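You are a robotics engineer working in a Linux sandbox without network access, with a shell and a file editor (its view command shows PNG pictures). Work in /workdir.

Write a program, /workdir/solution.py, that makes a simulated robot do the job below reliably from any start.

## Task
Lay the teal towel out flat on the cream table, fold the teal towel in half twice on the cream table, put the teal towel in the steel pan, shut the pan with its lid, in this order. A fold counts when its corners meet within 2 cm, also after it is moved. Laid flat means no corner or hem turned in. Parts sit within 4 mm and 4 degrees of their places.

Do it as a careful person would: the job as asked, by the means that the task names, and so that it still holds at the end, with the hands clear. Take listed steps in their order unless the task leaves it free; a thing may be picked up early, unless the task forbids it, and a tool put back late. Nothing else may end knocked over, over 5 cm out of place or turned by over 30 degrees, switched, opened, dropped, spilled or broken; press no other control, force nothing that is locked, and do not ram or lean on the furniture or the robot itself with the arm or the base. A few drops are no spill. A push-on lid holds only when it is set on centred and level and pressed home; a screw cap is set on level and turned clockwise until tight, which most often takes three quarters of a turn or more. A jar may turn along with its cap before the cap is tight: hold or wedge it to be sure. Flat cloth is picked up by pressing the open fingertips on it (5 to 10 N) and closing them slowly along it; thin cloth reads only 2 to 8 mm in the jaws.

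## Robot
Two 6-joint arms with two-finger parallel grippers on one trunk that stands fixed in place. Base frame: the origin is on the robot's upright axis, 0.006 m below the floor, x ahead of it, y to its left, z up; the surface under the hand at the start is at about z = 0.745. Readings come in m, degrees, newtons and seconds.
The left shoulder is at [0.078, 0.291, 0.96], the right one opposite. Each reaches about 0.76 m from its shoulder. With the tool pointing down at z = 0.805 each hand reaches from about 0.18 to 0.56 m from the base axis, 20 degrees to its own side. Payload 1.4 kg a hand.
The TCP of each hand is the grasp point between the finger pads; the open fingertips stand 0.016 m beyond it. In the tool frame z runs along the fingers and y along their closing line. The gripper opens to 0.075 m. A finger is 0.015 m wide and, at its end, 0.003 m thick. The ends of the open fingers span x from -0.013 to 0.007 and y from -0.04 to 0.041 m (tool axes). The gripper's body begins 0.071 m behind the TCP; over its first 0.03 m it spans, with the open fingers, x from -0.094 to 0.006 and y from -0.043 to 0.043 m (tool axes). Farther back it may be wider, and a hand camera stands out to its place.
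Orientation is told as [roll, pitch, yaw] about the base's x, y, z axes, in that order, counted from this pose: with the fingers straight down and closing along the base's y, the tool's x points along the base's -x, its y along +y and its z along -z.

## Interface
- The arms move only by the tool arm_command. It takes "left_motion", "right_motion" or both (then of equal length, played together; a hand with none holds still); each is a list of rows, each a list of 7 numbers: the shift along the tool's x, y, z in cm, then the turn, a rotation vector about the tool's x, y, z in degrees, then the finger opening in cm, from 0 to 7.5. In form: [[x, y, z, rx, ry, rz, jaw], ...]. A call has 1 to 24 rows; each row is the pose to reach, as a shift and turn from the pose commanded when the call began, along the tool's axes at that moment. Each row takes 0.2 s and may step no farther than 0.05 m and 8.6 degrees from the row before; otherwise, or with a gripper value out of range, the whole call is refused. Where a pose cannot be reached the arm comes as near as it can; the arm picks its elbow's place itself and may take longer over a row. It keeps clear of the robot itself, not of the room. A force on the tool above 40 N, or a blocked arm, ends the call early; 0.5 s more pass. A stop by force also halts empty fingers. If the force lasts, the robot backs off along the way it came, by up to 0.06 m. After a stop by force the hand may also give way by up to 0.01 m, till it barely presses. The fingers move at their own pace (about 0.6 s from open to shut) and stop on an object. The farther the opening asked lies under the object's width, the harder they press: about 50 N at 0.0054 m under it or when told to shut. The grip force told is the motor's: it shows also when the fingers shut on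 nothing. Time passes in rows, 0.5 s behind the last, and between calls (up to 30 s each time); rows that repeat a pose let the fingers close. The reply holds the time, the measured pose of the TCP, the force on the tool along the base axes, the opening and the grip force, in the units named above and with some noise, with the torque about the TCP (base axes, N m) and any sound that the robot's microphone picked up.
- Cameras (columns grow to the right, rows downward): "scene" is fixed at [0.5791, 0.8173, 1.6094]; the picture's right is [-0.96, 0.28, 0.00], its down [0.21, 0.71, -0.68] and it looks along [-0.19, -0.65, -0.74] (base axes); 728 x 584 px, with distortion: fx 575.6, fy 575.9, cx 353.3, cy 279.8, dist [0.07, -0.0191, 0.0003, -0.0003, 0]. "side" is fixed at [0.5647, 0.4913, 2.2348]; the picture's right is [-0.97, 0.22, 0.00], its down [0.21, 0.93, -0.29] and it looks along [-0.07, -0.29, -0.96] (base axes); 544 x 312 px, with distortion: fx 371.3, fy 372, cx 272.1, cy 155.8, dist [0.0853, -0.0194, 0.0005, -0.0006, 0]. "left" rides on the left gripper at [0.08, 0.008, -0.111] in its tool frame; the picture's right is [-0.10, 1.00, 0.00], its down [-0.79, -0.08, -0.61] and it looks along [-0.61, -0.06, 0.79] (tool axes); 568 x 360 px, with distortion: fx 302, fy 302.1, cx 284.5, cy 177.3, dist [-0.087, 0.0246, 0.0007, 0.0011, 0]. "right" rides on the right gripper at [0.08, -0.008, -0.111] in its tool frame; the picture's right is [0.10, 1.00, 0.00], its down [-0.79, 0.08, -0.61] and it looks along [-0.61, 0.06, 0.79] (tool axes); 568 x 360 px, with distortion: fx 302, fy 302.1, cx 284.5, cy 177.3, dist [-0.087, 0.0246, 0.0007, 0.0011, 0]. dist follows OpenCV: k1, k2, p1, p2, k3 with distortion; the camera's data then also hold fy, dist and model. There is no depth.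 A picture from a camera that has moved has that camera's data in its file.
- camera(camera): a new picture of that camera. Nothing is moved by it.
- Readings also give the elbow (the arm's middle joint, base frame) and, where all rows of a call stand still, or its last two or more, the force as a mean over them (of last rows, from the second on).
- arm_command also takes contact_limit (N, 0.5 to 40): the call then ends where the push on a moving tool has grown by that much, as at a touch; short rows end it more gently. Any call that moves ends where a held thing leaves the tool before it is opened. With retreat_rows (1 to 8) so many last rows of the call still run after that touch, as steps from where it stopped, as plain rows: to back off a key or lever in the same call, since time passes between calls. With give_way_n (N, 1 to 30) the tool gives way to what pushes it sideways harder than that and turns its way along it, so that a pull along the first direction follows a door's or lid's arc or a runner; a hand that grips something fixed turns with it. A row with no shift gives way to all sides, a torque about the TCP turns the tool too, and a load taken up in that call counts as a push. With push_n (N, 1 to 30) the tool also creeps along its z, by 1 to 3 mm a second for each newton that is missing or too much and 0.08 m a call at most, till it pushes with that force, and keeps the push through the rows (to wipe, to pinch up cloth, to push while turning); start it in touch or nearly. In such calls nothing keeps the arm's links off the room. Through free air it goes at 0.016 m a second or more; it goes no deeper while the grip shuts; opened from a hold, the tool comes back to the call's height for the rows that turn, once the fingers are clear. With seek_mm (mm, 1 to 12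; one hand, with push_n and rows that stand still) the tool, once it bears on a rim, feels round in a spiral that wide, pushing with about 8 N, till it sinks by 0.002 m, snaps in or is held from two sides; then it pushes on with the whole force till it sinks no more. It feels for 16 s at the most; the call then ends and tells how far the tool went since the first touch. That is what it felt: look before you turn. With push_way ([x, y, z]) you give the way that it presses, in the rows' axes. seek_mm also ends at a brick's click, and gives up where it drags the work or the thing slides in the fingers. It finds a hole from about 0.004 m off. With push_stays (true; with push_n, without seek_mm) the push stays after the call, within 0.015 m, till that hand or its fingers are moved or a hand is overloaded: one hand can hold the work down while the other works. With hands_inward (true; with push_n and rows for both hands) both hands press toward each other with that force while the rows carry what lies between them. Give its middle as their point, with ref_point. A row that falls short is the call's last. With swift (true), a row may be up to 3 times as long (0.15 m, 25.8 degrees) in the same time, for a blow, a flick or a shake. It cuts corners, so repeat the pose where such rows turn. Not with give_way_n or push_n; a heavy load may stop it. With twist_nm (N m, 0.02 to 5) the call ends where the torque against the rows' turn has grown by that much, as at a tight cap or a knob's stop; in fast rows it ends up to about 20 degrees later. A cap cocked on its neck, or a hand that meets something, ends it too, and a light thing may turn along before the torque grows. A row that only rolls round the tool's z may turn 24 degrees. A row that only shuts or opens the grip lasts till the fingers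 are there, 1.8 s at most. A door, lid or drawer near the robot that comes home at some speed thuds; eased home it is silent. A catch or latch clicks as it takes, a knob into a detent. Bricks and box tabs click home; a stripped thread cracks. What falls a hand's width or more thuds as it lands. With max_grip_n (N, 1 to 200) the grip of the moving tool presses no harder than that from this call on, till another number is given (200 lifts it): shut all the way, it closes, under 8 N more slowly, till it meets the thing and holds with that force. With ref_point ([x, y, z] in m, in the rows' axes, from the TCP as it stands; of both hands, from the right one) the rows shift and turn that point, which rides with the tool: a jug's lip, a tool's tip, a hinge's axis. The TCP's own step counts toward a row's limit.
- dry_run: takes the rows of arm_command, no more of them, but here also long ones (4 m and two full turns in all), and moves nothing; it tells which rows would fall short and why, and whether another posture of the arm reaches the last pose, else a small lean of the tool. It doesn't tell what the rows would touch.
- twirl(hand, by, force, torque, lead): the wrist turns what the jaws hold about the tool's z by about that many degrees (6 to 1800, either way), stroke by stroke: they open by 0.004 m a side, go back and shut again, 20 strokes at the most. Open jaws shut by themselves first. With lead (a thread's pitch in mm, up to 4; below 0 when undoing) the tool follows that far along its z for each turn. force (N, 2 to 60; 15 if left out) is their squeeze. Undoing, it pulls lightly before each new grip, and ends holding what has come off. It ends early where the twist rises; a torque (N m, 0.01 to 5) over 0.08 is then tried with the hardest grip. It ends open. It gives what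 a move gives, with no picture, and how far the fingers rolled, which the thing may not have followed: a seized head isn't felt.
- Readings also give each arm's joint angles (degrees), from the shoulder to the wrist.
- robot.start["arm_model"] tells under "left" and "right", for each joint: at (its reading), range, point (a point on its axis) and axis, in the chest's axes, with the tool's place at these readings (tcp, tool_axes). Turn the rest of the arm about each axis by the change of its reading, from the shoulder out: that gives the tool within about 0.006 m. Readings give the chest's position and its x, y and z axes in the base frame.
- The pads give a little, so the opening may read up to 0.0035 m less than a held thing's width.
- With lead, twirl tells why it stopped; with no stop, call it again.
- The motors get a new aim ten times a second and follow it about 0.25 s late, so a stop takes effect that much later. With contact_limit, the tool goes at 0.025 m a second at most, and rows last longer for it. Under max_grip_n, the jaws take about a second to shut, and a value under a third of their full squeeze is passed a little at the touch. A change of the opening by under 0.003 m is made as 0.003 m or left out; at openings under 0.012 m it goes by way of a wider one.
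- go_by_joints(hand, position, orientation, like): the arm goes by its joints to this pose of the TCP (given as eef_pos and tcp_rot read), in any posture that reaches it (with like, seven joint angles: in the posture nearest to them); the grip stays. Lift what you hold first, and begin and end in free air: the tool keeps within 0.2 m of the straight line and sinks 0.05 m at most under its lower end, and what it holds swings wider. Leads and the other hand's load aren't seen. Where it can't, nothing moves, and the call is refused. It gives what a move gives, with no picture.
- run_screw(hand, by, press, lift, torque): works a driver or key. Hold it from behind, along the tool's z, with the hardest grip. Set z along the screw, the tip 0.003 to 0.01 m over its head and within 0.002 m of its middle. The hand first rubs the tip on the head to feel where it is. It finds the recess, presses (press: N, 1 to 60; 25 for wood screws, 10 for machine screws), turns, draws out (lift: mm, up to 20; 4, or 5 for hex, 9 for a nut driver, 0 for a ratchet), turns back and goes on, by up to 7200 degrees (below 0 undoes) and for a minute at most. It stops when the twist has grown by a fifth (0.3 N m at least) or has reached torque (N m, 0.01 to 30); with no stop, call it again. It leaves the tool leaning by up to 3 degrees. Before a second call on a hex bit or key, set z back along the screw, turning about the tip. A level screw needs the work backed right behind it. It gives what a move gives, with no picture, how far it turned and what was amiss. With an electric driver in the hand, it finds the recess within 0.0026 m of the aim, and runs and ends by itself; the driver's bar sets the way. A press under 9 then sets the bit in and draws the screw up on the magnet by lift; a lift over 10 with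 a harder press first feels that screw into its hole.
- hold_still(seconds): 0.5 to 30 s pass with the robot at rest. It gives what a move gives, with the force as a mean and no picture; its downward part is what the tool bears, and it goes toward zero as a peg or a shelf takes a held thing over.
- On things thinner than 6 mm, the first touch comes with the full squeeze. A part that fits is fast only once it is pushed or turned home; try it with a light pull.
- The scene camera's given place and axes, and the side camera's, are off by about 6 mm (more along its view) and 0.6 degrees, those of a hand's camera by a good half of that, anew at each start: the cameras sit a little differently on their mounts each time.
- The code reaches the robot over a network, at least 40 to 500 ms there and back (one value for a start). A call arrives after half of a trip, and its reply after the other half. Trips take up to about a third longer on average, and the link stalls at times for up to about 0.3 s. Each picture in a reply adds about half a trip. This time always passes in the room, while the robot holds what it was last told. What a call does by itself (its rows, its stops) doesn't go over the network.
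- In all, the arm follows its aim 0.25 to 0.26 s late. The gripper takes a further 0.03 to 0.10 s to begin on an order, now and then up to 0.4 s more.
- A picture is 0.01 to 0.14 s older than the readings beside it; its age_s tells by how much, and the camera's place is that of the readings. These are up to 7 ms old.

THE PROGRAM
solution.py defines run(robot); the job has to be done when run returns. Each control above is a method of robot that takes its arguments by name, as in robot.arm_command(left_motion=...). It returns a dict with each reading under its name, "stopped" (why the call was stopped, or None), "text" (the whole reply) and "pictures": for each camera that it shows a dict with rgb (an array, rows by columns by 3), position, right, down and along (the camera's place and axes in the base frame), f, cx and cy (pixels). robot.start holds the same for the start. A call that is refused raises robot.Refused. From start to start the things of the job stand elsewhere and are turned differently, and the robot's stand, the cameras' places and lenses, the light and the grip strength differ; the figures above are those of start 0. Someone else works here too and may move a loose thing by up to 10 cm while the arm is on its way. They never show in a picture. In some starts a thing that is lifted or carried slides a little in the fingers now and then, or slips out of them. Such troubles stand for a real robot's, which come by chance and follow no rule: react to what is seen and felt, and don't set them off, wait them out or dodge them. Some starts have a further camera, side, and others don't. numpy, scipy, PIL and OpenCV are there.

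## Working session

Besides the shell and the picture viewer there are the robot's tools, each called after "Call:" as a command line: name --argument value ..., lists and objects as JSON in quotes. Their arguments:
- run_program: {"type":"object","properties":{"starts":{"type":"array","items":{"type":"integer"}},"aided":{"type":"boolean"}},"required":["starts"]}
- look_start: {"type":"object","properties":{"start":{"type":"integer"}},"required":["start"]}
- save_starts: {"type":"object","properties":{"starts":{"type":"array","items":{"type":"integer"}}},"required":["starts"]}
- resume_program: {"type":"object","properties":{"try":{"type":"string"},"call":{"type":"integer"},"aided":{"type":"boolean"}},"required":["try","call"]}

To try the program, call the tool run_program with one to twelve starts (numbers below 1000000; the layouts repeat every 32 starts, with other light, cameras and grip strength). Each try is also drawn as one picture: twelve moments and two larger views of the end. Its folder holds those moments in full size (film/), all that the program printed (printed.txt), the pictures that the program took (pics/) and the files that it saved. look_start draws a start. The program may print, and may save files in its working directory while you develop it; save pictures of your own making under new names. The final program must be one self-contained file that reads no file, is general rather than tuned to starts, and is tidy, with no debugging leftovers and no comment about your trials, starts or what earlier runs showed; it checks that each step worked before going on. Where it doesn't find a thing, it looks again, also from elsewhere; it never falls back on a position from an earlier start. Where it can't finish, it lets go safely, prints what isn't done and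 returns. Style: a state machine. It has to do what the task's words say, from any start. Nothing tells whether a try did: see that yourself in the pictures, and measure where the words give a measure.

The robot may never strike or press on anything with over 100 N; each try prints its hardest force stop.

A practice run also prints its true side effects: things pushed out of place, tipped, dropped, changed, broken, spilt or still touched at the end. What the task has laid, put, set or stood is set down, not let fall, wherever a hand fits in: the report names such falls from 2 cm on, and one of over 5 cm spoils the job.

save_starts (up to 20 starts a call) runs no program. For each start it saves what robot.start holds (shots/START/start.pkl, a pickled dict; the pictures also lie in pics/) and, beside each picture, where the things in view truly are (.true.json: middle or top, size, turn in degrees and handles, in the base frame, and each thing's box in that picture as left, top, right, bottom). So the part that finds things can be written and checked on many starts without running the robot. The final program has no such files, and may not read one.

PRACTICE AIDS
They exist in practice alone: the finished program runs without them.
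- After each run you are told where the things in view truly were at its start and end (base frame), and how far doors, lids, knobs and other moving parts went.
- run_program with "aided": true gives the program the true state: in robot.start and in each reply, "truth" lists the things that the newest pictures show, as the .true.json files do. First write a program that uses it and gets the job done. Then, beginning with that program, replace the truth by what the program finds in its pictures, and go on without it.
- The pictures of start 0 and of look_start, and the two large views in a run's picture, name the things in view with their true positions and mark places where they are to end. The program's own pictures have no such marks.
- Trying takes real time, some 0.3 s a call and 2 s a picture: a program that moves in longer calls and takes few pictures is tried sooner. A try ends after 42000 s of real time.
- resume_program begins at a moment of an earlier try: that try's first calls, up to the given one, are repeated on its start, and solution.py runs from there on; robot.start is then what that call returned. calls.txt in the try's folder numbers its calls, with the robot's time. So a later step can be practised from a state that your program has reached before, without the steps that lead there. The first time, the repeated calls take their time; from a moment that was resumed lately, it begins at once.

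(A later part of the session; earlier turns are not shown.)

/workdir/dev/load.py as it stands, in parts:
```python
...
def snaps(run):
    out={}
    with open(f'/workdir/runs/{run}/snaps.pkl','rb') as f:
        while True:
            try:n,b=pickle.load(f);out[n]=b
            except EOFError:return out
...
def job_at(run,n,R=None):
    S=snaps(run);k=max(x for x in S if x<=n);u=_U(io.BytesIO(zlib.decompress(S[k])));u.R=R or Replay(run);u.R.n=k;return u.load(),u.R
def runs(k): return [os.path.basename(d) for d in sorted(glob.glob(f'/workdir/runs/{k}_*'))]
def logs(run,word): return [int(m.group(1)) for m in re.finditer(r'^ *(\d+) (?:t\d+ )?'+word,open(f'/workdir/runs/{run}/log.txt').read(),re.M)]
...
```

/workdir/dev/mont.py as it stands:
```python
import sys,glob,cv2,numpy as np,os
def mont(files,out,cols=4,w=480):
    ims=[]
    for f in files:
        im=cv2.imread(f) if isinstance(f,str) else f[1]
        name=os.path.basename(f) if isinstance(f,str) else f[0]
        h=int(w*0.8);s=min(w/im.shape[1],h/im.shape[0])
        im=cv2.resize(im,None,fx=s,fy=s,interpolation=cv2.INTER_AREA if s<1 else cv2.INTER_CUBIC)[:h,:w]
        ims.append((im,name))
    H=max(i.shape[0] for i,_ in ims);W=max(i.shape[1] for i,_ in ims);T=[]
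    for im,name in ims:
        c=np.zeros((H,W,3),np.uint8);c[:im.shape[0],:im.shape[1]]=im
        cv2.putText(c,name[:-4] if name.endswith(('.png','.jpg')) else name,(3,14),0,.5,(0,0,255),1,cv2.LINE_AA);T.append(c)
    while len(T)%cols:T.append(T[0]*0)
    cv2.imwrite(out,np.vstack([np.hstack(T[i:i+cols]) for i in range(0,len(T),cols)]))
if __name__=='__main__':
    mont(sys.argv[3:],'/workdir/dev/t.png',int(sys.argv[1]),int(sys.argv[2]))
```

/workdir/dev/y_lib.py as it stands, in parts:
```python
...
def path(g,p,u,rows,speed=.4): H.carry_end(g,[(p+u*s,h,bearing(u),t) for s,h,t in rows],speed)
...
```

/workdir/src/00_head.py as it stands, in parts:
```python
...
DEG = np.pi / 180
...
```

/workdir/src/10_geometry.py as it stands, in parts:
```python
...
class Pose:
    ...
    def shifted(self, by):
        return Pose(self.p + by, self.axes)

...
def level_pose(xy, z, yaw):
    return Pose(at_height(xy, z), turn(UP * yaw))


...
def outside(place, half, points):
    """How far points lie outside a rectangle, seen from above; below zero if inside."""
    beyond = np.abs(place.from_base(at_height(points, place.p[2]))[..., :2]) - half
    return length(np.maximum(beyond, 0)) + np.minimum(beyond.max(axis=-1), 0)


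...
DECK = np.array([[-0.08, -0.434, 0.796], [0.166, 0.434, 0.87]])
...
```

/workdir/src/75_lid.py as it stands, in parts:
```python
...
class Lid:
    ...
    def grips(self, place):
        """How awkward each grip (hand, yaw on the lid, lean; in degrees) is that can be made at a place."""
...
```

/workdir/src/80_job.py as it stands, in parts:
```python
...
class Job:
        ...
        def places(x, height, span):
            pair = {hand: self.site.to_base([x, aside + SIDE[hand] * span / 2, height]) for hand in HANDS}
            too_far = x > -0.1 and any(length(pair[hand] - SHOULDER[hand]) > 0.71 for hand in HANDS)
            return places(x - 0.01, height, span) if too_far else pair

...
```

```bash
cd /workdir; cat src/80_job.py
```

```text
# ---------------------------------------------------------------- the job

NOTHING_TO_MEASURE = (ValueError, IndexError, cv2.error)  # raised where a picture lacks what is measured in it


class State(Enum):
    CALIBRATE = auto()
    MOVE_PAN = auto()
    CLEAR_SITE = auto()
    INSPECT = auto()
    GRAB = auto()
    TAKE_TAIL = auto()
    HAND_OVER = auto()
    STRETCH = auto()
    TAKE_FLAP = auto()
    TAKE_HEM = auto()
    LAY_OUT = auto()
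    SMOOTH = auto()
    FOLD_ONCE = auto()
    UNFOLD = auto()
    FOLD_AGAIN = auto()
    CHECK_FOLD = auto()
    DRAG_NEAR = auto()
    STOW = auto()
    CHECK_PAN = auto()
    FETCH_LID = auto()
    SHUT_PAN = auto()
    CHECK_LID = auto()
    FREE_LID = auto()
    RECOVER = auto()
    GIVE_UP = auto()
    DONE = auto()


class Job:
    """The state machine. Each state is the method of its name, which gives the next state."""

    MOST_VISITS, MOST_LID_VISITS = 300, 20
    MOST_SECONDS, MOST_SPREADING_SECONDS = 12000, 3600  # for the towel in all, and for getting it flat once
    MOST_OFFSET, MOST_SPREAD = 0.0135, 0.0195  # between corners, after the first and after the second fold
    LEAST_HANG, DIAGONAL_HANG = 0.27, 0.445

    def __init__(self, robot):
        self.body = Body(robot)
        self.scene = Scene(self.body)
        self.hands = Hands(self.body, self.scene)
        self.bundle = Bundle(self.body, self.scene, self.hands)
        self.pan = Pan(self.body, self.scene, self.hands)
        self.lid = Lid(self.body, self.scene, self.hands)
        self.state = State.CALIBRATE
        self.visits = Counter()
        self.deadline = self.body.readings["t"] + self.MOST_SPREADING_SECONDS
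        self.failures = []        # the states that have failed since the last fold, in their order
        self.site = None          # where the towel is worked on
        self.shape = None         # the towel as it was last inspected
        self.folds = 0            # how many folds it should have
        self.holder = None        # the hand that has held it longer
        self.hang = 0.0           # how far it hung from that hand
        self.tails = 0            # how many lowest corners were taken since it was picked up
        self.hems = []            # the long sides by which it has been laid out: 1 the far one, -1 the near one
        self.end = -1             # the end at which the four corners meet: 1 the left one, -1 the right one
        self.laid = None          # the place of the twice folded towel; its x axis points to the side with the hems
        self.covered = {}         # where each hand saw its lower corners before the others were laid on them
        self.overhang = 0.0       # how far the upper layers stood out over the lowest one on the table
        self.missed = []          # where the towel was last tried to be picked up
        self.smoothed = self.stowed = False

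    def run(self):
        while self.state is not State.DONE:
            self.visits[self.state] += 1
            if self.is_hopeless():
                self.state = State.GIVE_UP
            try:
                self.state = getattr(self, self.state.name.lower())()
            except (StepFailed, *NOTHING_TO_MEASURE) as failure:
                self.report(failure)
                self.failures.append(self.state)
                self.state = State.DONE if self.state is State.GIVE_UP else State.RECOVER

    # ---- helpers

    def report(self, news):
        print(f"{self.body.readings['t']:.0f} s, {self.state.name}: {news}")

    def is_hopeless(self):
        return (self.visits[self.state] > self.MOST_VISITS
                or self.visits[State.FETCH_LID] + self.visits[State.FREE_LID] > self.MOST_LID_VISITS
                or self.body.readings["t"] > self.deadline and not self.folds)

    def both(self, *steps, aside=0.0):
        """Ways for both hands from steps of (x on the site, height, span between them), as far as they reach."""
        def places(x, height, span):
            pair = {hand: self.site.to_base([x, aside + SIDE[hand] * span / 2, height]) for hand in HANDS}
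            too_far = x > -0.1 and any(length(pair[hand] - SHOULDER[hand]) > 0.71 for hand in HANDS)
            return places(x - 0.01, height, span) if too_far else pair

        return {hand: np.array([places(*step)[hand] for step in steps]) for hand in HANDS}

    def pointing(self, degrees):
        """Yaws that make held corners point outward, by that angle from straight ahead."""
        return {hand: self.site.yaw + SIDE[hand] * degrees * DEG + self.hands.corner_yaw[hand] for hand in HANDS}

    def outline(self, pictures, height, whole=False):
        return Outline(pictures, self.scene.table_z + height, self.site.p, 0.65, whole)

    def side_view(self, hand, stack):
        """The same layers as seen from low down beyond their end, where the lowest one shows; None if they can't be."""
        picture = self.scene.low_view(hand, stack.corner, stack.out)
        with suppress(StepFailed):
            return picture and Stack(picture, self.scene.table_z + 0.003, stack.corner, stack.out, stack.side)

    def pair(self, hand, corner, out, side, radius=0.05):
        """The outer of two corners that the first fold has brought together, and how far inward of it the other is."""
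        above = Stack(self.scene.close_view(hand, corner), self.scene.table_z + 0.008, corner, out, side, radius)
        top, *outer = above.corners(0.024, CLOTH / 2) @ side
        corner, overhang, low = above.corner, 0.0, self.side_view(hand, above)
        if low:
            corner, overhang = corner + side * ((low.corner - corner) @ side) / 2, low.notch(0.6)
        dbg_pair(above.corner, out, side, top - max(outer), overhang)
        self.hands.correct_middle(hand, overhang if overhang > 0.004 else top - max(outer))
        dbg("past", hand, self.hands.past_middle[hand])
        return corner, max(np.ptp([top, *outer]), overhang)

    def corner_spread(self, shape):
        """How far apart the four corners of the twice folded towel are, as most of three looks from above show."""
        corner, out, stacks = shape.corners[1, self.end], self.end * shape.along, []
        self.laid = level_pose(corner - TOWEL_HALF / 2 @ [shape.across, out], self.scene.table_z, shape.yaw)
        hand, tilt = self.scene.nearer_hand(corner), 0.0 if self.in_pan() else 0.15
        for slant in (tilt * out - 0.12 * shape.across, -0.05 * out, tilt * out + 0.1 * shape.across):
            stacks.append(Stack(self.scene.close_view(hand, corner, slant),
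                                self.scene.table_z + 0.014, corner, out, shape.across))
        _, gap, widest = sorted(spread(np.vstack([stack.corners(0.045, 0.01), *self.covered.get(hand, [])]))
                                for stack in stacks)
        self.covered, last = {}, stacks[-1]
        dbg("stacks", [mm(spread(stack.corners(0.045, 0.01))) for stack in stacks], [mm(stack.notch()) for stack in stacks], mm(outside(self.scene.places["pan"], OUTER_HALF, last.corner)))
        if not self.in_pan():
            self.overhang = (self.side_view(HANDS[self.end < 0], last) or last).notch()
            dbg_stack(gap, shape, self.end, last.notch(), self.overhang, 0)
            return max(gap, self.overhang)
        # The walls hide the tip of a corner that touches them, and bar the view under a top layer that covers all.
        at_wall = outside(self.scene.places["pan"], OUTER_HALF, last.corner) > -0.013
        dbg_stack(gap, shape, self.end, last.notch(), None, 0)
        return max(gap + (0.004 if at_wall else 0.0007), widest - 0.004, last.notch(),
                   self.overhang + 0.0085 if gap < 0.0128 else 0.0)

    def corners_meet(self, shape):
        gap = self.corner_spread(shape)
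        self.report(f"the corners lie within {1000 * gap:.0f} mm")
        return gap < self.MOST_SPREAD

    def in_pan(self):
        return outside(self.scene.places["pan"], OUTER_HALF, self.laid.p[:2]) < 0

    def open_hem(self):
        """The long side by which the towel can be laid out anew, or None."""
        shape = self.shape
        far_too = all(self.hands.gets_at(hand, shape.corners[1, SIDE[hand]] - 0.04 * shape.outward(1, SIDE[hand]))
                      for hand in HANDS)
        return shape.open_hem((-1, 1) if far_too else (-1,), self.hems)

    def pinch_hem(self, hem):
        """Pinch both corners of a long side."""
        self.hems.append(hem)
        for hand in HANDS:
            self.hands.pinch_tip(hand, self.shape.corners[hem, SIDE[hand]], self.shape.outward(hem, SIDE[hand]))

    def begin_anew(self):
        self.folds, self.hems = 0, []
        return State.INSPECT

    def hanging_length(self, hand):
        """How far the towel hangs down from a hand, as the other hand sees it; the scene camera adds depth."""
        body, tip, other = self.body, self.body.tip(hand), OTHER[hand]
        body.travel({other: np.r_[bearing(tip - SHOULDER[other]), WATCHING]}, JAW_OPEN)
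        body.wait(1.0)
        pictures, grid = [body.look(name) for name in ("scene", other)], plan_grid(tip, 0, 0.12, 0.008)
        depth = (grid - tip[:2]) @ unit((tip - pictures[1].camera.p)[:2])
        for drop in np.arange(0.52, 0.15, -0.005):
            afar, close = (sample(p.towel, p.project(at_height(grid, tip[2] - drop))) > 0 for p in pictures)
            if np.sum(close & (afar & (depth < 0.06) | (np.abs(depth + 0.03) < 0.01))) >= 4:
                dbg("hang", mm(drop), mm(tip - true_corners()[true_corners()[:, 2].argmin()]))
                return max(drop, self.LEAST_HANG)
        return self.LEAST_HANG

    # ---- states: getting ready

    def calibrate(self):
        for hand in HANDS:
            self.body.draw_in(hand)
        self.scene.calibrate()
        return State.MOVE_PAN if self.pan.wants_pull() else State.CLEAR_SITE

    def move_pan(self):
        """Draw the pan from under the robot's deck, or in from the limit of the arm's reach."""
        self.scene.find("pan")
        if self.pan.wants_pull():
            self.pan.pull()
            return State.MOVE_PAN
        return State.FETCH_LID if self.stowed else State.CLEAR_SITE

    def clear_site(self):
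        """Choose where to work, and move the lid aside if it is in the way."""
        scene = self.scene
        picture = scene.overview((scene.places["lid"].p + scene.places["pan"].p) / 2)
        self.site = choose_site(scene.table, scene.places["pan"])
        move = self.lid.plan_parking(self.site, self.outline(scene.showing_towel([picture]), 0.025, whole=True))
        if move is None:
            return State.INSPECT
        self.lid.shift(move)
        return State.CLEAR_SITE

    def inspect(self):
        """See how the towel lies, and decide from that what comes next."""
        scene, site = self.scene, self.site
        pictures = [scene.overview(site.p)]
        if self.folds < 2:
            views = [scene.view(hand, site.to_base([-0.03, SIDE[hand] * 0.14, 0]), 0.4) for hand in HANDS]
            pictures += [line_up(view, pictures[0], site.p + UP * CLOTH * (0.6 + self.folds)) for view in views]
        else:
            pictures += [scene.view("right", self.laid.p, 0.4)]
        pictures = scene.showing_towel(pictures)

        def shape_seen(beside=None):
            return Shape(scene.survey(pictures, CLOTH / 2 * 2 ** self.folds, site.p, beside), site.yaw)

        laid_down = self.folds or self.hems
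        self.shape = shape = shape_seen(scene.places["pan"] if laid_down else None)
        dbg_shape(shape)
        self.folds = next((folds for folds in range(self.folds, 0, -1) if shape.is_neat(folds)), 0)
        if self.folds == 2:
            return State.CHECK_FOLD
        if self.folds == 1:
            return State.UNFOLD if self.failures.count(State.FOLD_AGAIN) > 1 else State.FOLD_AGAIN
        if length(choose_site(scene.table, scene.places["pan"]).p - site.p) > 0.025:
            return State.CLEAR_SITE
        if abs(shape.yaw - site.yaw) < 20 * DEG:
            if not self.smoothed and shape.outline.area > 0.112 and min(shape.widths) < 0.285:
                return State.SMOOTH
            if shape.is_neat(0):
                return State.FOLD_ONCE
        if abs(shape.yaw - site.yaw) < 45 * DEG and self.open_hem():
            return State.TAKE_HEM
        self.shape = shape_seen() if laid_down else shape
        return State.GRAB

    # ---- states: spreading the towel

    def grab(self):
        """Pinch the heap where it sticks out and a hand gets at it easily; failing that, anywhere."""
        outline, hands = self.shape.outline, self.hands
        tips = [outline.tip(heading(angle)) for angle in np.arange(0, 360, 30) * DEG]
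        inner = [(spot, None) for spot in outline.cells[::len(outline.cells) // 40 + 1]
                 if outline.angle_at(spot, 0.025) > 6]

        def cost(option):
            hand, (spot, out) = option
            crowding = max(0.0, 0.06 - abs(outside(self.scene.places["pan"], OUTER_HALF, spot)))
            overhang = max(0.0, outside(self.scene.table, TABLE_HALF, spot) + 0.02)
            return (0.1 * outline.angle_at(spot) + (out is None) + abs(length(spot - SHOULDER[hand][:2]) - 0.36)
                    + 5 * (crowding + overhang + max(0.0, 0.26 - spot[0]))
                    + 0.6 * sum(length(spot - tried) < 0.05 for tried in self.missed))

        for hand, (spot, out) in sorted(itertools.product(HANDS, tips + inner), key=cost):
            if hands.gets_at(hand, spot if out is None else spot - 0.04 * out):
                self.missed.append(spot)
                self.body.travel({OTHER[hand]: rest_posture(OTHER[hand], 10 * DEG)})
                if out is None:
                    hands.pinch_spot(hand, spot)
                else:
                    hands.pinch_tip(hand, spot, out)
                self.holder, self.tails, self.missed, self.hems = hand, 0, [], []
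                return State.TAKE_TAIL
        raise StepFailed("the towel is out of reach")

    def take_tail(self):
        """Let the towel hang, trail its lowest corner out on the table, and pinch that with the other hand."""
        body, hands, site, hand, other = self.body, self.hands, self.site, self.holder, OTHER[self.holder]
        homeward = np.clip(-SIDE[hand] * site.p[1] - 0.03, 0, 0.12)
        start, end = site.to_base([[-0.04, SIDE[hand] * (y + homeward), 0] for y in (-0.17, 0.2)])[:, :2]
        start = self.scene.handy_spot(start, {hand: 0.6, other: 0.46})
        for _ in range(3):
            end = self.scene.handy_spot(start + 0.37 * unit(end - start), {hand: 0.58}, clear_of=())
        way = unit(end - start)
        hands.carry({hand: [body.tip(hand) + UP * 0.05]
                     + [at_height(start + 0.13 * way, site.p[2] + z) for z in (0.36, 0.57)]},
                    0.5, self.pointing(135))
        self.hang = self.hanging_length(hand)
        body.travel({other: rest_posture(other, 15 * DEG)})
        travel = np.linspace(0, length(end - start), 4)
        heights = np.sqrt(np.maximum((self.hang + np.array([0.04, -0.03, -0.035, -0.035])) ** 2 - travel ** 2,
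< truncated lines 293-368 >
...ms = [-1]
        return State.LAY_OUT

    def take_hem(self):
        self.pinch_hem(self.open_hem())
        return State.LAY_OUT

    def lay_out(self):
        """Let the towel hang from a long side, draw it out over the table, and smooth the held corners."""
        hands, hem = self.hands, self.hems[-1]
        hands.carry(self.both((0, 0.2, 0.31), (0.03 - 0.14 * hem, 0.34, 0.33)), 0.6, self.pointing(90 - 45 * hem))
        span = hands.tighten(0.47)
        dbg("span", span)
        if not 0.315 < span < 0.435:
            raise StepFailed("the hands don't hold a long side")
        steps = ((-0.21, 0.3), (-0.2, 0.26), (-0.12, 0.23), (-0.02, 0.185), (0.075, 0.1), (0.15, 0.02))
        hands.carry(self.both(*[(0.035 + x * hem, height, span) for x, height in steps]), 0.5)
        hands.put_down({hand: (self.site.axes @ [hem * 0.03, SIDE[hand] * 0.025, 0])[:2] for hand in HANDS})
        self.smoothed = False
        return State.INSPECT

    def smooth(self):
        """Draw the corners of one long side outward, which takes the last ridges out."""
        shape, self.smoothed = self.shape, True
        spots = {side: {hand: shape.corners[side, SIDE[hand]] - 0.022 * (side * shape.across + SIDE[hand] * shape.along)
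                        for hand in HANDS}
                 for side in (1, -1)}
        lies_near = self.site.from_base(at_height(shape.centre, 0))[0] < 0.01
        side = 1 if lies_near and all(itertools.starmap(self.hands.gets_at, spots[1].items())) else -1
        self.hands.smooth(spots[side],
                          {hand: 0.035 * side * shape.across + 0.012 * SIDE[hand] * shape.along for hand in HANDS})
        return State.INSPECT

    # ---- states: folding

    def fold_once(self):
        """Lift the towel by the middles of its short sides, so that it hangs doubled, and draw it down on the table."""
        body, hands, site, corners = self.body, self.hands, self.site, self.shape.corners
        for hand in HANDS:
            hands.pinch_middle(hand, corners[-1, SIDE[hand]], corners[1, SIDE[hand]])
        span = length(body.tip("left") - body.tip("right"))
        room = {name: outside(place, OUTER_HALF, border(site.p, site.yaw, TOWEL_HALF)).min()
                for name, place in self.scene.places.items()}
        aside = (-max(0.0, min(0.065 - room["lid"], room["pan"] - 0.012))
                 if site.p[1] > -0.05 else max(0.0, room["lid"] - 0.01))
        hands.carry(self.both((0.02, 0.12, span), (0.07, 0.2, span), aside=aside), 0.5,
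                    {hand: body.yaw(hand) + site.yaw - self.shape.yaw for hand in HANDS})
        span = hands.tighten(0.46)
        # While the hems land, the fingers point ahead; else the upper layer, inside the bend, comes out longer.
        steps = np.array([(0.14, 0.17, 80), (0.13, 0.14, 80), (0.06, 0.112, 80),
                          (0.01, 0.075, 65), (-0.04, 0.035, 45), (-0.09, 0.02, 28)])
        nearer = np.clip(site.p[0] - 0.415, 0, 0.05)
        hands.carry(self.both(*[(x - nearer, height, span) for x, height, _ in steps], aside=aside), 0.4,
                    tipping=np.outer(steps[:, 2] * DEG, -site.axes[:, 1]))
        aways = {hand: [(body.aimed_pose(hand).shifted(site.axes @ [x, SIDE[hand] * 0.005, z]), 0.04)
                        for x, z in ((-0.008, 0.02), (-0.008, 0.05), (0.02, 0.12))] for hand in HANDS}
        body.move({hand: [(None, 0.025), (None, 0.04)] + aways[hand] for hand in HANDS}, 0.4)
        self.folds, self.failures, self.hems = 1, [], []
        self.deadline = min(body.readings["t"] + self.MOST_SPREADING_SECONDS, self.MOST_SECONDS)
        return State.INSPECT

    def unfold(self):
        """Pinch the corners of the upper layer alone, to lay the doubled towel out again."""
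        self.folds, self.hems = 0, []
        self.pinch_hem(1)
        if max(map(self.body.opening, HANDS)) > Hands.THICK:
            raise StepFailed("the lower layer came along")
        return State.LAY_OUT

    def plan_second_fold(self):
        """The grip, how far it drags the towel so that the hands can work at the other end, and its tilt there."""
        hands, corners, options = self.hands, self.shape.corners, []
        stower = self.bundle.stower()
        for hand, lean in itertools.product(HANDS, (0, 6, -6, 12, 20)):
            grip = EndGrip(hand, int(SIDE[hand]), lean * DEG)
            out = unit(corners[1, grip.end] - corners[1, -grip.end])
            inward = grip.end * leftward(out)
            if hands.can_take(grip, corners[1, grip.end] + inward * grip.FROM_CORNER, out):
                for drag in np.arange(0.03, 0.36, 0.01):
                    corner = corners[1, -grip.end] + out * drag
                    crease = corner + out * TOWEL_HALF[1] + np.outer(np.linspace(0, TOWEL_HALF[0], 8), inward)
                    room = min(outside(place, OUTER_HALF, crease).min() for place in self.scene.places.values())
                    cost = 1.5 * abs(lean) + 600 * max(0.0, 0.012 - room) + 10 * drag
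                    options += [(cost + (tilt + 40) ** 2 / 35 + 12 * (taker != stower),
                                 grip, out, inward, corner, tilt, taker)
                                for tilt in range(-40, -9, 5) for taker in (stower, hand)]
        for _, grip, out, inward, corner, tilt, taker in sorted(options, key=lambda option: option[0]):
            place = level_pose(corner + TOWEL_HALF / 2 @ [inward, out] + 0.015 * unit(corner - SHOULDER[taker][:2]),
                               self.scene.table_z, bearing(-inward))
            if (hands.can_lay(grip, corner + inward * grip.FROM_CORNER - 0.005 * out, 0.024, bearing(out), tilt)
                    and any(self.bundle.grips(taker, -grip.end, place))):
                return grip, out, corner, tilt
        raise StepFailed("the towel lies out of reach for the second fold")

    def fold_again(self):
        """Lay one end of the doubled towel on the other."""
        body, scene, hands, corners = self.body, self.scene, self.hands, self.shape.corners
        grip, out, target, tilt = self.plan_second_fold()
        hand, other, inward, angle = grip.hand, OTHER[grip.hand], grip.end * leftward(out), bearing(out)
        corner, upper_offset = self.pair(hand, corners[1, grip.end], out, -inward)
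        if upper_offset > self.MOST_OFFSET:
            return State.UNFOLD
        hands.take_end(grip, corner, out)
        dbg_held(hand, out)
        start, top = body.tip(hand)[:2], target + inward * grip.FROM_CORNER + out * 0.3
        hands.carry_end(grip, [(start, 0.025, angle, grip.TILT), (start + out * 0.04, 0.02, angle, grip.TILT),
                               (0.7 * start + 0.3 * top + out * 0.03, 0.11, angle, 20), (top, 0.21, angle, 0)], 0.5)
        target, lower_offset = self.pair(other, target, -out, -inward, 0.11)
        body.travel({other: rest_posture(other, 10 * DEG)})

        def descent(*steps):
            goal = grip.letting_go(target + inward * (lower_offset - upper_offset) / 2, out, body.opening(hand))
            return [(goal + out * way, height, angle, share * tilt) for way, height, share in steps]

        hands.carry_end(grip, [(top, 0.21, angle, 0), *descent((0.128, 0.14, 0.6), (0.055, 0.075, 1))], 0.4)
        # The last of the way goes by this hand's own camera, which errs as its fingers do.
        before = target
        with suppress(StepFailed):
            outline = self.outline([scene.without_walls(body.look(hand))], 1.6 * CLOTH)
            seen = outline.corner(-out - inward, target, 0.035)
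            target = seen if length(seen - target) < 0.018 else target
        dbg("fold2", hand, round(grip.lean / DEG), tilt, mm(target), "shift", mm([(target - before) @ -out, (target - before) @ -inward]), "open", body.opening(hand))
        hands.carry_end(grip, descent((0.048, 0.07, 1), (0.013, 0.04, 1), (0, 0.024, 1)), 0.4)
        dbg_held(hand, out)
        both_layers = body.opening(hand) > 0.0031
        hands.release(hand, -out, ((0, 0.01), (0, 0.01), (0.02, 0.014), (0.025, 0.08)), 0.03)
        if not both_layers:
            return self.begin_anew()
        self.folds, self.failures, self.end = 2, [], -grip.end
        self.covered = {name: [seen, seen + inward * lower_offset] for name, seen in ((other, before), (hand, target))}
        self.laid = level_pose(target + TOWEL_HALF / 2 @ [inward, out], scene.table_z, bearing(-inward))
        return State.INSPECT

    def check_fold(self):
        return State.STOW if self.corners_meet(self.shape) else self.begin_anew()

    # ---- states: the pan

    def drag_near(self):
        """Draw the folded towel to where the hand that can reach the pan gets at it."""
        grip, goal = self.bundle.plan_drag(self.end, self.laid)
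        dbg("drag", grip, mm(goal.p - self.laid.p), round(goal.yaw / DEG))
        self.bundle.drag(grip, self.laid, goal)
        self.laid = goal
        return State.INSPECT

    def stow(self):
        """Carry the folded towel by its open corner, and lay it down along the pan."""
        bundle = self.bundle
        self.scene.find("pan")
        plan = bundle.plan(bundle.grips(bundle.stower(), self.end, self.laid))
        if plan is None:
            return State.DRAG_NEAR
        grip, goal, poses = plan
        dbg("stow", grip, mm(goal.p), round(goal.yaw / DEG), round(bundle.landing(grip, goal)[0]))
        place = bundle.take(grip, self.laid)
        if self.body.opening(grip.hand) < bundle.FULL:
            bundle.let_go(grip)
            raise StepFailed("the fingers didn't get hold of all layers")
        self.folds = 0
        bundle.lift(grip, place, poses[0])
        if self.scene.has_moved("pan"):
            plan = bundle.plan([grip])
            if plan is None:
                raise StepFailed("the pan has been moved")
            _, goal, poses = plan
        bundle.lay(grip, poses)
        dbg_end("off", grip, goal)
        self.laid, self.folds = goal, 2
        return State.CHECK_PAN

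    def check_pan(self):
        """All of the towel has to lie inside the pan, still folded."""
        scene = self.scene
        pan = scene.find("pan")
        pictures = [scene.without_walls(scene.view("right", pan.p + self.laid.axes[:, 0] * x, 0.42))
                    for x in (-0.05, 0.06)]
        shape = Shape(self.outline(pictures, 2 * CLOTH), self.laid.yaw)
        dbg_shape(shape)
        dbg("inpan", mm(self.laid.from_base(at_height(shape.centre, 0))[:2] * [1, self.end]), round(wrap(shape.yaw - self.laid.yaw) / DEG) * self.end, len(shape.outline.cut_off))
        if not shape.is_neat(2) or shape.size[1] > 0.243:  # a layer that has slipped sticks out a little
            self.report("the towel has come unfolded")
            self.bundle.squeeze = 24
        elif outside(pan, OUTER_HALF, shape.outline.cells).max() < 0 and self.corners_meet(shape):
            self.stowed = True
            return State.FETCH_LID
        return self.begin_anew()

    def fetch_lid(self):
        """Bring the lid to where one hand can take it to the pan with ease."""
        if self.pan.wants_pull():
            return State.MOVE_PAN
        if self.pan.is_under_deck():
            return State.GIVE_UP
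        self.scene.find("lid")
        direct = self.lid.plan_to_pan()
        relay = None if direct and direct.cost < 0.8 else self.lid.plan_relay(direct)
        if relay:
            self.lid.shift(relay)
            return State.FETCH_LID
        if direct is None:
            raise StepFailed("the lid is out of reach")
        return State.SHUT_PAN

    def shut_pan(self):
        self.body.travel({"left": rest_posture("left", 30 * DEG)})
        self.scene.find("pan")
        move = self.lid.plan_to_pan()
        if move is None:
            return State.FETCH_LID
        self.lid.shut(move)
        return State.CHECK_LID

    def check_lid(self):
        """The lid was felt to sink home; see that it has stayed there, and take the hands clear."""
        knob = self.lid.knob_over_pan()
        dbg_final()
        if knob is not None and length((knob - self.scene.places["pan"].p)[:2]) > 0.06:
            return State.FREE_LID
        for hand in HANDS:
            self.body.draw_in(hand)
        return State.DONE

    def free_lid(self):
        """If the lid has come to lie on the pan without being seated, take it back to the table."""
        knob = None if self.lid.lies_on_table() else self.lid.knob_over_pan()
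        if knob is not None:
            pan = self.scene.places["pan"].p[:2]
            x, y = pan + 0.39 * unit([0.4, 0.1] - pan)
            self.lid.take_off(knob, (max(x, 0.38), y))
        return State.FETCH_LID

    # ---- states: when something went wrong

    def recover(self):
        """Put down what is held, draw the arms in, and go on from what has been done so far."""
        self.free_hands()
        if self.scene.table is None:
            return State.CALIBRATE
        if self.stowed:
            return State.FREE_LID
        failed = self.failures[-1]
        if self.failures.count(failed) % 3 == 0:
            self.begin_anew()
        if self.folds == 0:
            return State.CLEAR_SITE
        return State.CHECK_PAN if self.folds == 2 and self.in_pan() else State.INSPECT

    def give_up(self):
        steps = ("lay the towel out flat and fold it", "fold it again", "put it in the pan", "shut the pan")
        print("Not done: " + "; ".join(steps[self.folds + self.stowed:]))
        self.free_hands()
        return State.DONE

    def free_hands(self):
        """First the empty hands, so that they are out of the way of the others."""
        body = self.body
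        holding = [hand for hand in HANDS if body.holds(hand) and self.failures[-1:] != [State.MOVE_PAN]]
        self.withdraw([hand for hand in HANDS if hand not in holding])
        with suppress(StepFailed):
            if holding and body.opening(holding[0]) > Lid.KNOB_WIDTHS[0]:
                self.lid.put_back(holding[0])
            elif holding:
                self.put_back(holding)
        self.withdraw(holding)

    def raised(self, hand, height):
        """The place of the fingertips, if they rise to at least that height."""
        tip = self.body.tip(hand)
        return at_height(tip, max(tip[2], self.scene.table_z + height))

    def withdraw(self, hands):
        for hand in hands:
            with suppress(StepFailed):
                self.hands.let_go({hand: self.raised(hand, 0.16) - self.body.tip(hand)})
        for hand in hands:
            self.body.draw_in(hand)

    def put_back(self, holding):
        """Lay the towel down on the site."""
        ways = self.both(*(((0, 0.45, -0.2), (0, 0.03, 0.26)) if len(holding) == 1 else
                           ((-0.02, 0.3, 0.24), (0.02, 0.03, 0.24))))
        self.hands.carry({hand: np.vstack([self.raised(hand, 0.1), ways[hand]]) for hand in holding}, 0.5)


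def run(robot):
    Job(robot).run()
```

```bash
cd /workdir; ls runs | tail -30; ls runs/127_start109 | head -20; cat dev/load.py; cat dev/build.sh
```

```text
124_start2004
124_start2005
124_start2006
124_start2007
124_start2008
124_start2009
124_start2010
124_start2011
125_start2012
125_start2013
125_start2014
125_start2015
125_start2016
125_start2017
125_start2018
125_start2019
125_start2020
125_start2021
127_start109
127_start110
127_start113
127_start116
127_start117
127_start121
127_start124
127_start126
127_start134
127_start135
127_start156
127_start2012
calls.pkl
calls.txt
film.png
log.txt
printed.txt
snaps.pkl
solution.py
import glob,pickle,json,sys,time
sys.path.insert(0,'/workdir/dev')
from mont import mont
for f in sorted(glob.glob('/workdir/src/*.py')): exec(compile(open(f).read(),f,'exec'))
np.set_printoptions(precision=3,suppress=True,linewidth=200)
SHOTS=sorted(int(f.split('/')[-1]) for f in glob.glob('/workdir/shots/*'))
def shot(s):
    d=pickle.load(open(f'/workdir/shots/{s}/start.pkl','rb'))
    t=json.load(open(f'/workdir/shots/{s}/pics/000_scene.true.json'))['things']
    return d,{x['name'].split()[-1]:x for x in t}
def rpose(d,h): return Pose(np.array(d[h+'_eef_pos']),Rotation.from_euler('xyz',d[h+'_tcp_rot'],degrees=True).as_matrix()@TOOL_DOWN)
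def calls(run):
    out=[]
    with open(f'/workdir/runs/{run}/calls.pkl','rb') as f:
        while True:
            try: out.append(pickle.load(f))
            except EOFError: return out
def decode(r):
    r=dict(r);r['pictures']={k:dict(v,rgb=cv2.imdecode(v['rgb'],1)) for k,v in r['pictures'].items()};return r
class Replay:
    class Refused(Exception):pass
    def __init__(s,run):
        s.c=calls(run);s.n=0;s.truth={};s.start=s.get(0)
    def get(s,n):
        r=decode(s.c[n][2])
        for x in r.get('truth') or []: s.truth[x['name'].split()[-1]]=x
        return r
    def __getattr__(s,name):
        def call(**kw):
            s.n+=1;assert s.c[s.n][0]==name,(s.n,name);return s.get(s.n)
        return call
def picture_at(R,b,n):
    k=n
    while 'left_eef_pos' not in R.c[k][2]:k-=1
    b.readings=R.c[k][2];R.n=n-1;p=b.look(R.c[n][1]['camera']);p.n=n;p.readings=b.readings;return p
import io,zlib,os,re
def snaps(run):
    out={}
    with open(f'/workdir/runs/{run}/snaps.pkl','rb') as f:
        while True:
            try:n,b=pickle.load(f);out[n]=b
            except EOFError:return out
class _U(pickle.Unpickler):
    def persistent_load(s,k): return s.R if k=='ROBOT' else globals()[k]
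def job_at(run,n,R=None):
    S=snaps(run);k=max(x for x in S if x<=n);u=_U(io.BytesIO(zlib.decompress(S[k])));u.R=R or Replay(run);u.R.n=k;return u.load(),u.R
def runs(k): return [os.path.basename(d) for d in sorted(glob.glob(f'/workdir/runs/{k}_*'))]
def logs(run,word): return [int(m.group(1)) for m in re.finditer(r'^ *(\d+) (?:t\d+ )?'+word,open(f'/workdir/runs/{run}/log.txt').read(),re.M)]
def pics(R,b,lo,hi): return [picture_at(R,b,n) for n in range(lo,hi+1) if R.c[n][0]=='camera']
dbg=dbg_lid=dbg_shape=dbg_end=lambda *a:None
#!/bin/bash
cd /workdir; cat src/*.py > solution.py
if [ -n "$1" ]; then cat dev/harness.py "$@" >> solution.py; else sed -i -E '/^ *dbg(_[a-z]+)?\(/d' solution.py; fi
python3 -m py_compile solution.py && echo built
python3 /workdir/dev/undef.py
```

```bash
cd /workdir; grep -n "def find_knob" -A45 src/30_rigid.py; cat dev/var_lid.py; head -60 runs/127_start109/printed.txt
```

```text
200:def find_knob(pictures, centre, heights):
201-    """The top of the lid's knob, best near the centre, at one of these heights; None if the pictures agree on none."""
202-    grid = plan_grid(centre, 0, 0.24, 0.002)
203-    scores = np.array([np.mean([knob_scores(p, at_height(grid, z)) for p in pictures], axis=0) for z in heights])
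204-    ranks = np.where(scores > 0.28, scores - length(grid - centre[:2]), -np.inf)
205-    level, row, column = np.unravel_index(ranks.argmax(), ranks.shape)
206-    dbg("knob", scores[level, row, column], at_height(grid[row, column], heights[level]))
207-    return at_height(grid[row, column], heights[level]) if np.isfinite(ranks.max()) else None
MAX_T=380
def after(job,name,nxt):
    if name=='inspect': return State.GRAB
    if name=='grab':
        h=job.holder;sc=job.scene
        spots=[SHOULDER[h][:2]+r*heading(a*DEG) for r in (.4,.5,.58) for a in range(-100,101,10)]
        spots=[s for s in spots if s[0]>.25 or abs(s[1])>.6]
        s=max(spots,key=lambda s:min(length(s-p[:2]) for p in (sc.places['pan'].p,sc.places['lid'].p,np.array([.38,-.02]))))
        job.hands.carry({h:[job.body.tip(h)+UP*.05,at_height(job.body.tip(h),sc.table_z+.5),at_height(s,sc.table_z+.5),at_height(s,sc.table_z+.08)]},.7)
        job.hands.let_go({h:UP*.12});job.body.draw_in(h);job.stowed=True
        return State.FETCH_LID
    if name=='move_pan' and 'pan' in TRUTH: dbg('PAN',mm(TRUTH['pan']['centre']),TRUTH['pan']['yaw'],'goal',mm(job.pan.goal.p),round(job.pan.goal.yaw/DEG))
    return nxt
_lfa=Lid.look_from_above
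def _forced(self,hand,grip,name,place):
    sc=self.scene
    if VARIANT() and abs(ROBOT.start['left_eef_pos'][0]-0.295)>3e-4:
        def once(*a): del sc.locate;return False
        sc.locate=once
    r=_lfa(self,hand,grip,name,place);dbg('above',VARIANT(),hand,err(name,r),'kept',err(name,sc.places[name]));return r
Lid.look_from_above=_forced
```

```bash
cd /workdir; cut -c1-220 runs/127_start109/log.txt | head -70; ls -la runs/127_start109; grep -n "def reaches" -A12 src/50_body.py; grep -n "def deck_gap" -A12 src/*.py; grep -n "^DECK" src/*.py
```

```text
0 t0 CALIBRATE 
     34 lid err [-4, 1, 1] -0.1 pan err [0, 1, 1] 0.4 table err [-8, -15, 1] 0.7
34 t65 MOVE_PAN 
     36 locate right True 0.84 moved 0 pan err [0, 0, 1] 0.3
     42 wall 0.0029 [500, -170, 792] [-39, -10, 0]
     49 PAN [610, -102, 767] 147.0 goal [606, -99, 738] 147
49 t98 MOVE_PAN 
     51 locate right True 0.88 moved 3 pan err [-1, 2, 1] 0.1
     51 PAN [610, -102, 767] 147.0 goal [606, -99, 738] 147
51 t100 CLEAR_SITE 
     57 locate left True 0.83 moved 2 lid err [-5, 2, 1] -0.0
     59 knob 0.44189996 [0.2014, 0.4711, 0.7705]
     59 above 1 left lid err [-6, 9, 1] -0.0 kept lid err [-5, 2, 1] -0.0
     71 site [380, 250] -5 lid gap 114
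71 t140 CLEAR_SITE 
     73 locate scene False 0.17 moved 0 lid err [-2, 6, 1] 0.0
     74 locate left False 0.00 moved 0 lid err [-2, 6, 1] 0.0
     74 site [380, 250] -5 lid gap 114
74 t143 INSPECT 
     76 locate scene False 0.17 moved 0 lid err [-2, 6, 1] 0.0
     77 locate left False 0.00 moved 0 lid err [-2, 6, 1] 0.0
     81 shape [321, 220] yaw -3 area 0.031 size [220, 226] w [145, 177] l [152, 215] ang [82, 114, 143, 105] rag 45 | open 0.26 [[412, 307, 5], [400, 160, 10], [417, 211, 48], [212, 268, 2]]
81 t157 GRAB 
     99 held
99 t202 FETCH_LID 
     101 locate left True 0.93 moved 7 lid err [-8, 2, 1] 0.4
   FAILED at 101 fetch_lid:2784
205 s, FETCH_LID: the lid is out of reach
101 t205 RECOVER 
107 t221 FREE_LID 
     108 locate left False 0.00 moved 0 lid err [-8, 2, 1] 0.4
     117 knob 0.28201148 [0.8283, -0.2977, 0.7835]
117 t237 FETCH_LID 
     119 locate left True 0.91 moved 1 lid err [-7, 2, 1] 0.4
   FAILED at 119 fetch_lid:2784
242 s, FETCH_LID: the lid is out of reach
119 t242 RECOVER 
125 t260 FREE_LID 
     126 locate left False 0.00 moved 0 lid err [-7, 2, 1] 0.4
     135 knob 0.1 [0.3683, -0.3417, 0.7685]
135 t276 FETCH_LID 
     137 locate left True 0.91 moved 0 lid err [-7, 2, 1] 0.3
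   FAILED at 137 fetch_lid:2784
281 s, FETCH_LID: the lid is out of reach
137 t281 RECOVER 
143 t299 FREE_LID 
     144 locate left False 0.00 moved 0 lid err [-7, 2, 1] 0.3
     153 knob 0.28074983 [0.8343, -0.3017, 0.7785]
153 t316 FETCH_LID 
     155 locate left True 0.91 moved 0 lid err [-7, 3, 1] 0.3
   FAILED at 155 fetch_lid:2784
320 s, FETCH_LID: the lid is out of reach
155 t320 RECOVER 
161 t338 FREE_LID 
     162 locate left False 0.00 moved 0 lid err [-7, 3, 1] 0.3
     171 knob 0.28117716 [0.8243, -0.2957, 0.7885]
   FAILED at 180 grasp:2024 < take_off:2123 < free_lid:2812
373 s, FREE_LID: the fingers missed the lid's knob
180 t373 RECOVER 
186 stop at free_lid
real 481 cpu 27
total 21516
drwxr-xr-x   2 agent agent     4096 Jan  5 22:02 .
drwxr-xr-x 376 agent agent    12288 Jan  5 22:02 ..
-rw-r--r--   1 agent agent 18403347 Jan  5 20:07 calls.pkl
-rw-r--r--   1 agent agent     4031 Jan  1  1970 calls.txt
-rw-r--r--   1 agent agent  1142011 Jan  1  1970 film.png
-rw-r--r--   1 agent agent     2599 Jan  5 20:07 log.txt
-rw-r--r--   1 agent agent        0 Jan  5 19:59 printed.txt
-rw-r--r--   1 agent agent  2296524 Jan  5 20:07 snaps.pkl
-rw-r--r--   1 agent agent   158225 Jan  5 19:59 solution.py
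85:    def reaches(self, hand, pose, margin=3 * DEG):
86-        """Within the joints' ranges and clear of the robot's trunk and of the arm's own links."""
87-        posture = self.calibration.read_posture(hand, pose)
88-        if slack(posture) < margin:
89-            return False
90-        balls = arm_balls(hand, posture + self.calibration.joint_errors[hand])
91-        own, upper = balls[:len(HAND_BALLS)], balls[len(HAND_BALLS):len(HAND_BALLS) + 6]
92-        return min(deck_gap(pose), box_gap(balls[:, :3], balls[:, 3], MAST), ball_gap(own, upper)) > 0.012
93-
94-    def has_room(self, hand, pose):
95-        """Clear of the other arm, unless that one is free to make way."""
96-        other = OTHER[hand]
97-        return (not self.holds(other)
src/50_body.py:28:def deck_gap(pose):
src/50_body.py-29-    """How far an open hand is from the deck that carries the arms."""
src/50_body.py-30-    balls = np.vstack([HAND_BALLS, OPEN_FINGER_BALLS])
src/50_body.py-31-    return box_gap(pose.to_base(balls[:, :3]), balls[:, 3], DECK)
src/50_body.py-32-
src/50_body.py-33-
src/50_body.py-34-def arms_gap(postures):
src/50_body.py-35-    return ball_gap(*(arm_balls(hand, postures[hand]) for hand in HANDS))
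src/50_body.py-36-
src/50_body.py-37-
src/50_body.py-38-class Body:
src/50_body.py-39-    """The robot's controls, in true poses: the calibration is applied both ways."""
src/50_body.py-40-
src/10_geometry.py:133:DECK = np.array([[-0.08, -0.434, 0.796], [0.166, 0.434, 0.87]])
```

```bash
cd /workdir; cat > dev/t140.py <<'EOF'
exec(open('/workdir/dev/load.py').read())
R=type('R',(),{})()
job,_=job_at('127_start109',99,R)
lid=job.scene.places['lid'];print(lid.p,lid.yaw/DEG)
for d in [(0,0),(-.006,-.004),(0,.01),(0,.02),(0,.03),(0,.05),(0,.08)]:
    g=job.lid.grips(lid.shifted(np.r_[d,0]));print(d,len(g),min(g.values(),default=None))
job,_=job_at('127_start109',51,R)
print(job.scene.places['lid'].p,job.scene.places['lid'].yaw/DEG,job.scene.table.p,job.scene.table.yaw/DEG)
EOF
python3 dev/t140.py; grep -n "def box_gap" -A6 src/*.py; grep -n "def room_by_deck" -A6 src/*.py; grep -h "lid gap" runs/12[37]_*/log.txt | awk '{print $3,$4,$5,$8}' | uniq | head -60
```

```text
[0.02  0.485 0.738] -5.958019063677307
(0, 0) 4 1.2689755587590095
(-0.006, -0.004) 0 None
(0, 0.01) 10 1.1437771093917735
(0, 0.02) 15 0.9697220776758777
(0, 0.03) 29 0.5529457392692905
(0, 0.05) 86 0.15295194762826803
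(0, 0.08) 120 0.04588213750390398
[0.203 0.463 0.738] 23.865362997601448 [0.448 0.179 0.738] 32.67654944467772
src/10_geometry.py:194:def box_gap(centres, radii, box):
src/10_geometry.py-195-    return np.min(length(centres - np.clip(centres, *box)) - radii)
src/10_geometry.py-196-
src/10_geometry.py-197-
src/10_geometry.py-198-def box_corners(box, count=2):
src/10_geometry.py-199-    """The corners of a box, or a finer grid in it."""
src/10_geometry.py-200-    return np.array(list(itertools.product(*np.linspace(*box, count).T)))
src/74_pan.py:5:def room_by_deck(place):
src/74_pan.py-6-    """How far the rim of the pan or the lid is from the robot's deck, seen from above; below zero if under it."""
src/74_pan.py-7-    deck = level_pose(DECK.mean(axis=0), 0, 0)
src/74_pan.py-8-    return outside(deck, np.ptp(DECK, axis=0)[:2] / 2, border(place.p, place.yaw, OUTER_HALF)).min()
src/74_pan.py-9-
src/74_pan.py-10-
src/74_pan.py-11-class Pan:
[420, -190] 0 30
[420, -190] 0 24
[420, -190] 0 31
[420, -190] 0 23
[420, 150] 0 55
[420, 150] 0 57
[420, 30] 0 54
[450, -150] 10 27
[450, -150] 10 24
[450, -300] 15 22
[450, -300] 15 42
[450, -300] 15 32
[420, -190] 0 38
[420, -190] 0 29
[380, 250] -5 114
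[420, 50] 0 60
[420, 50] 0 63
[420, 100] 0 75
[420, 190] 0 29
[450, 70] 0 101
[450, 70] 0 100
[420, 100] 0 84
[420, -10] 0 63
[420, -10] 0 61
[420, 30] 0 111
[420, 30] 0 110
[420, 130] 0 123
[420, 130] 0 122
[420, -10] 0 36
[420, -10] 0 34
[420, -10] 0 64
[420, -10] 0 62
[430, 180] 0 60
[430, 180] 0 61
```

```bash
cd /workdir; cat > dev/t141.py <<'EOF'
exec(open('/workdir/dev/load.py').read())
deck = level_pose(DECK.mean(axis=0), 0, 0)
seen=set()
for k in (127,126,123,122,121,120,119,118):
  for run in runs(k):
    lay=int(run.split('start')[1])%32
    if lay in seen or not os.path.exists(f'/workdir/runs/{run}/snaps.pkl'): continue
    try:
        ns=logs(run,'INSPECT')
        if not ns: continue
        job,_=job_at(run,ns[0],type('R',(),{})())
    except Exception as e: print(run,e);continue
    seen.add(lay)
    if not hasattr(job.lid,'missed'): job.lid.missed=[]
    lid=job.scene.places['lid']
    print(lay,run,lid.p[:2],round(float(outside(deck,np.ptp(DECK,axis=0)[:2]/2,lid.p[:2])),3),len(job.lid.grips(lid)),flush=True)
EOF
timeout 300 python3 dev/t141.py
```

```text
13 127_start109 [0.02  0.485] 0.051 4
14 127_start110 [0.371 0.458] 0.207 145
17 127_start113 [0.404 0.515] 0.251 144
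20 127_start116 [0.457 0.562] 0.318 124
21 127_start117 [0.444 0.512] 0.289 140
25 127_start121 [0.46 0.53] 0.309 126
28 127_start124 [0.474 0.423] 0.308 137
30 127_start126 [0.355 0.516] 0.206 146
6 127_start134 [0.369 0.605] 0.265 134
7 127_start135 [0.429 0.395] 0.263 143
9 123_start105 [0.631 0.165] 0.465 20
2 123_start2 [0.278 0.547] 0.159 146
5 123_start5 [0.419 0.425] 0.253 146
27 121_start219 [0.404 0.44 ] 0.238 146
29 121_start29 [0.386 0.577] 0.263 133
8 120_start104 [0.476 0.531] 0.325 121
10 120_start106 [0.453 0.484] 0.291 134
11 120_start107 [0.375 0.394] 0.209 150
12 120_start108 [0.419 0.513] 0.265 139
4 119_start100 [0.356 0.517] 0.207 146
31 119_start95 [0.341 0.451] 0.176 149
0 119_start96 [0.388 0.59 ] 0.271 135
1 119_start97 [0.336 0.58 ] 0.224 146
3 119_start99 [0.399 0.562] 0.266 138
24 118_start88 [0.477 0.408] 0.311 135
26 118_start90 [0.474 0.456] 0.309 128
```

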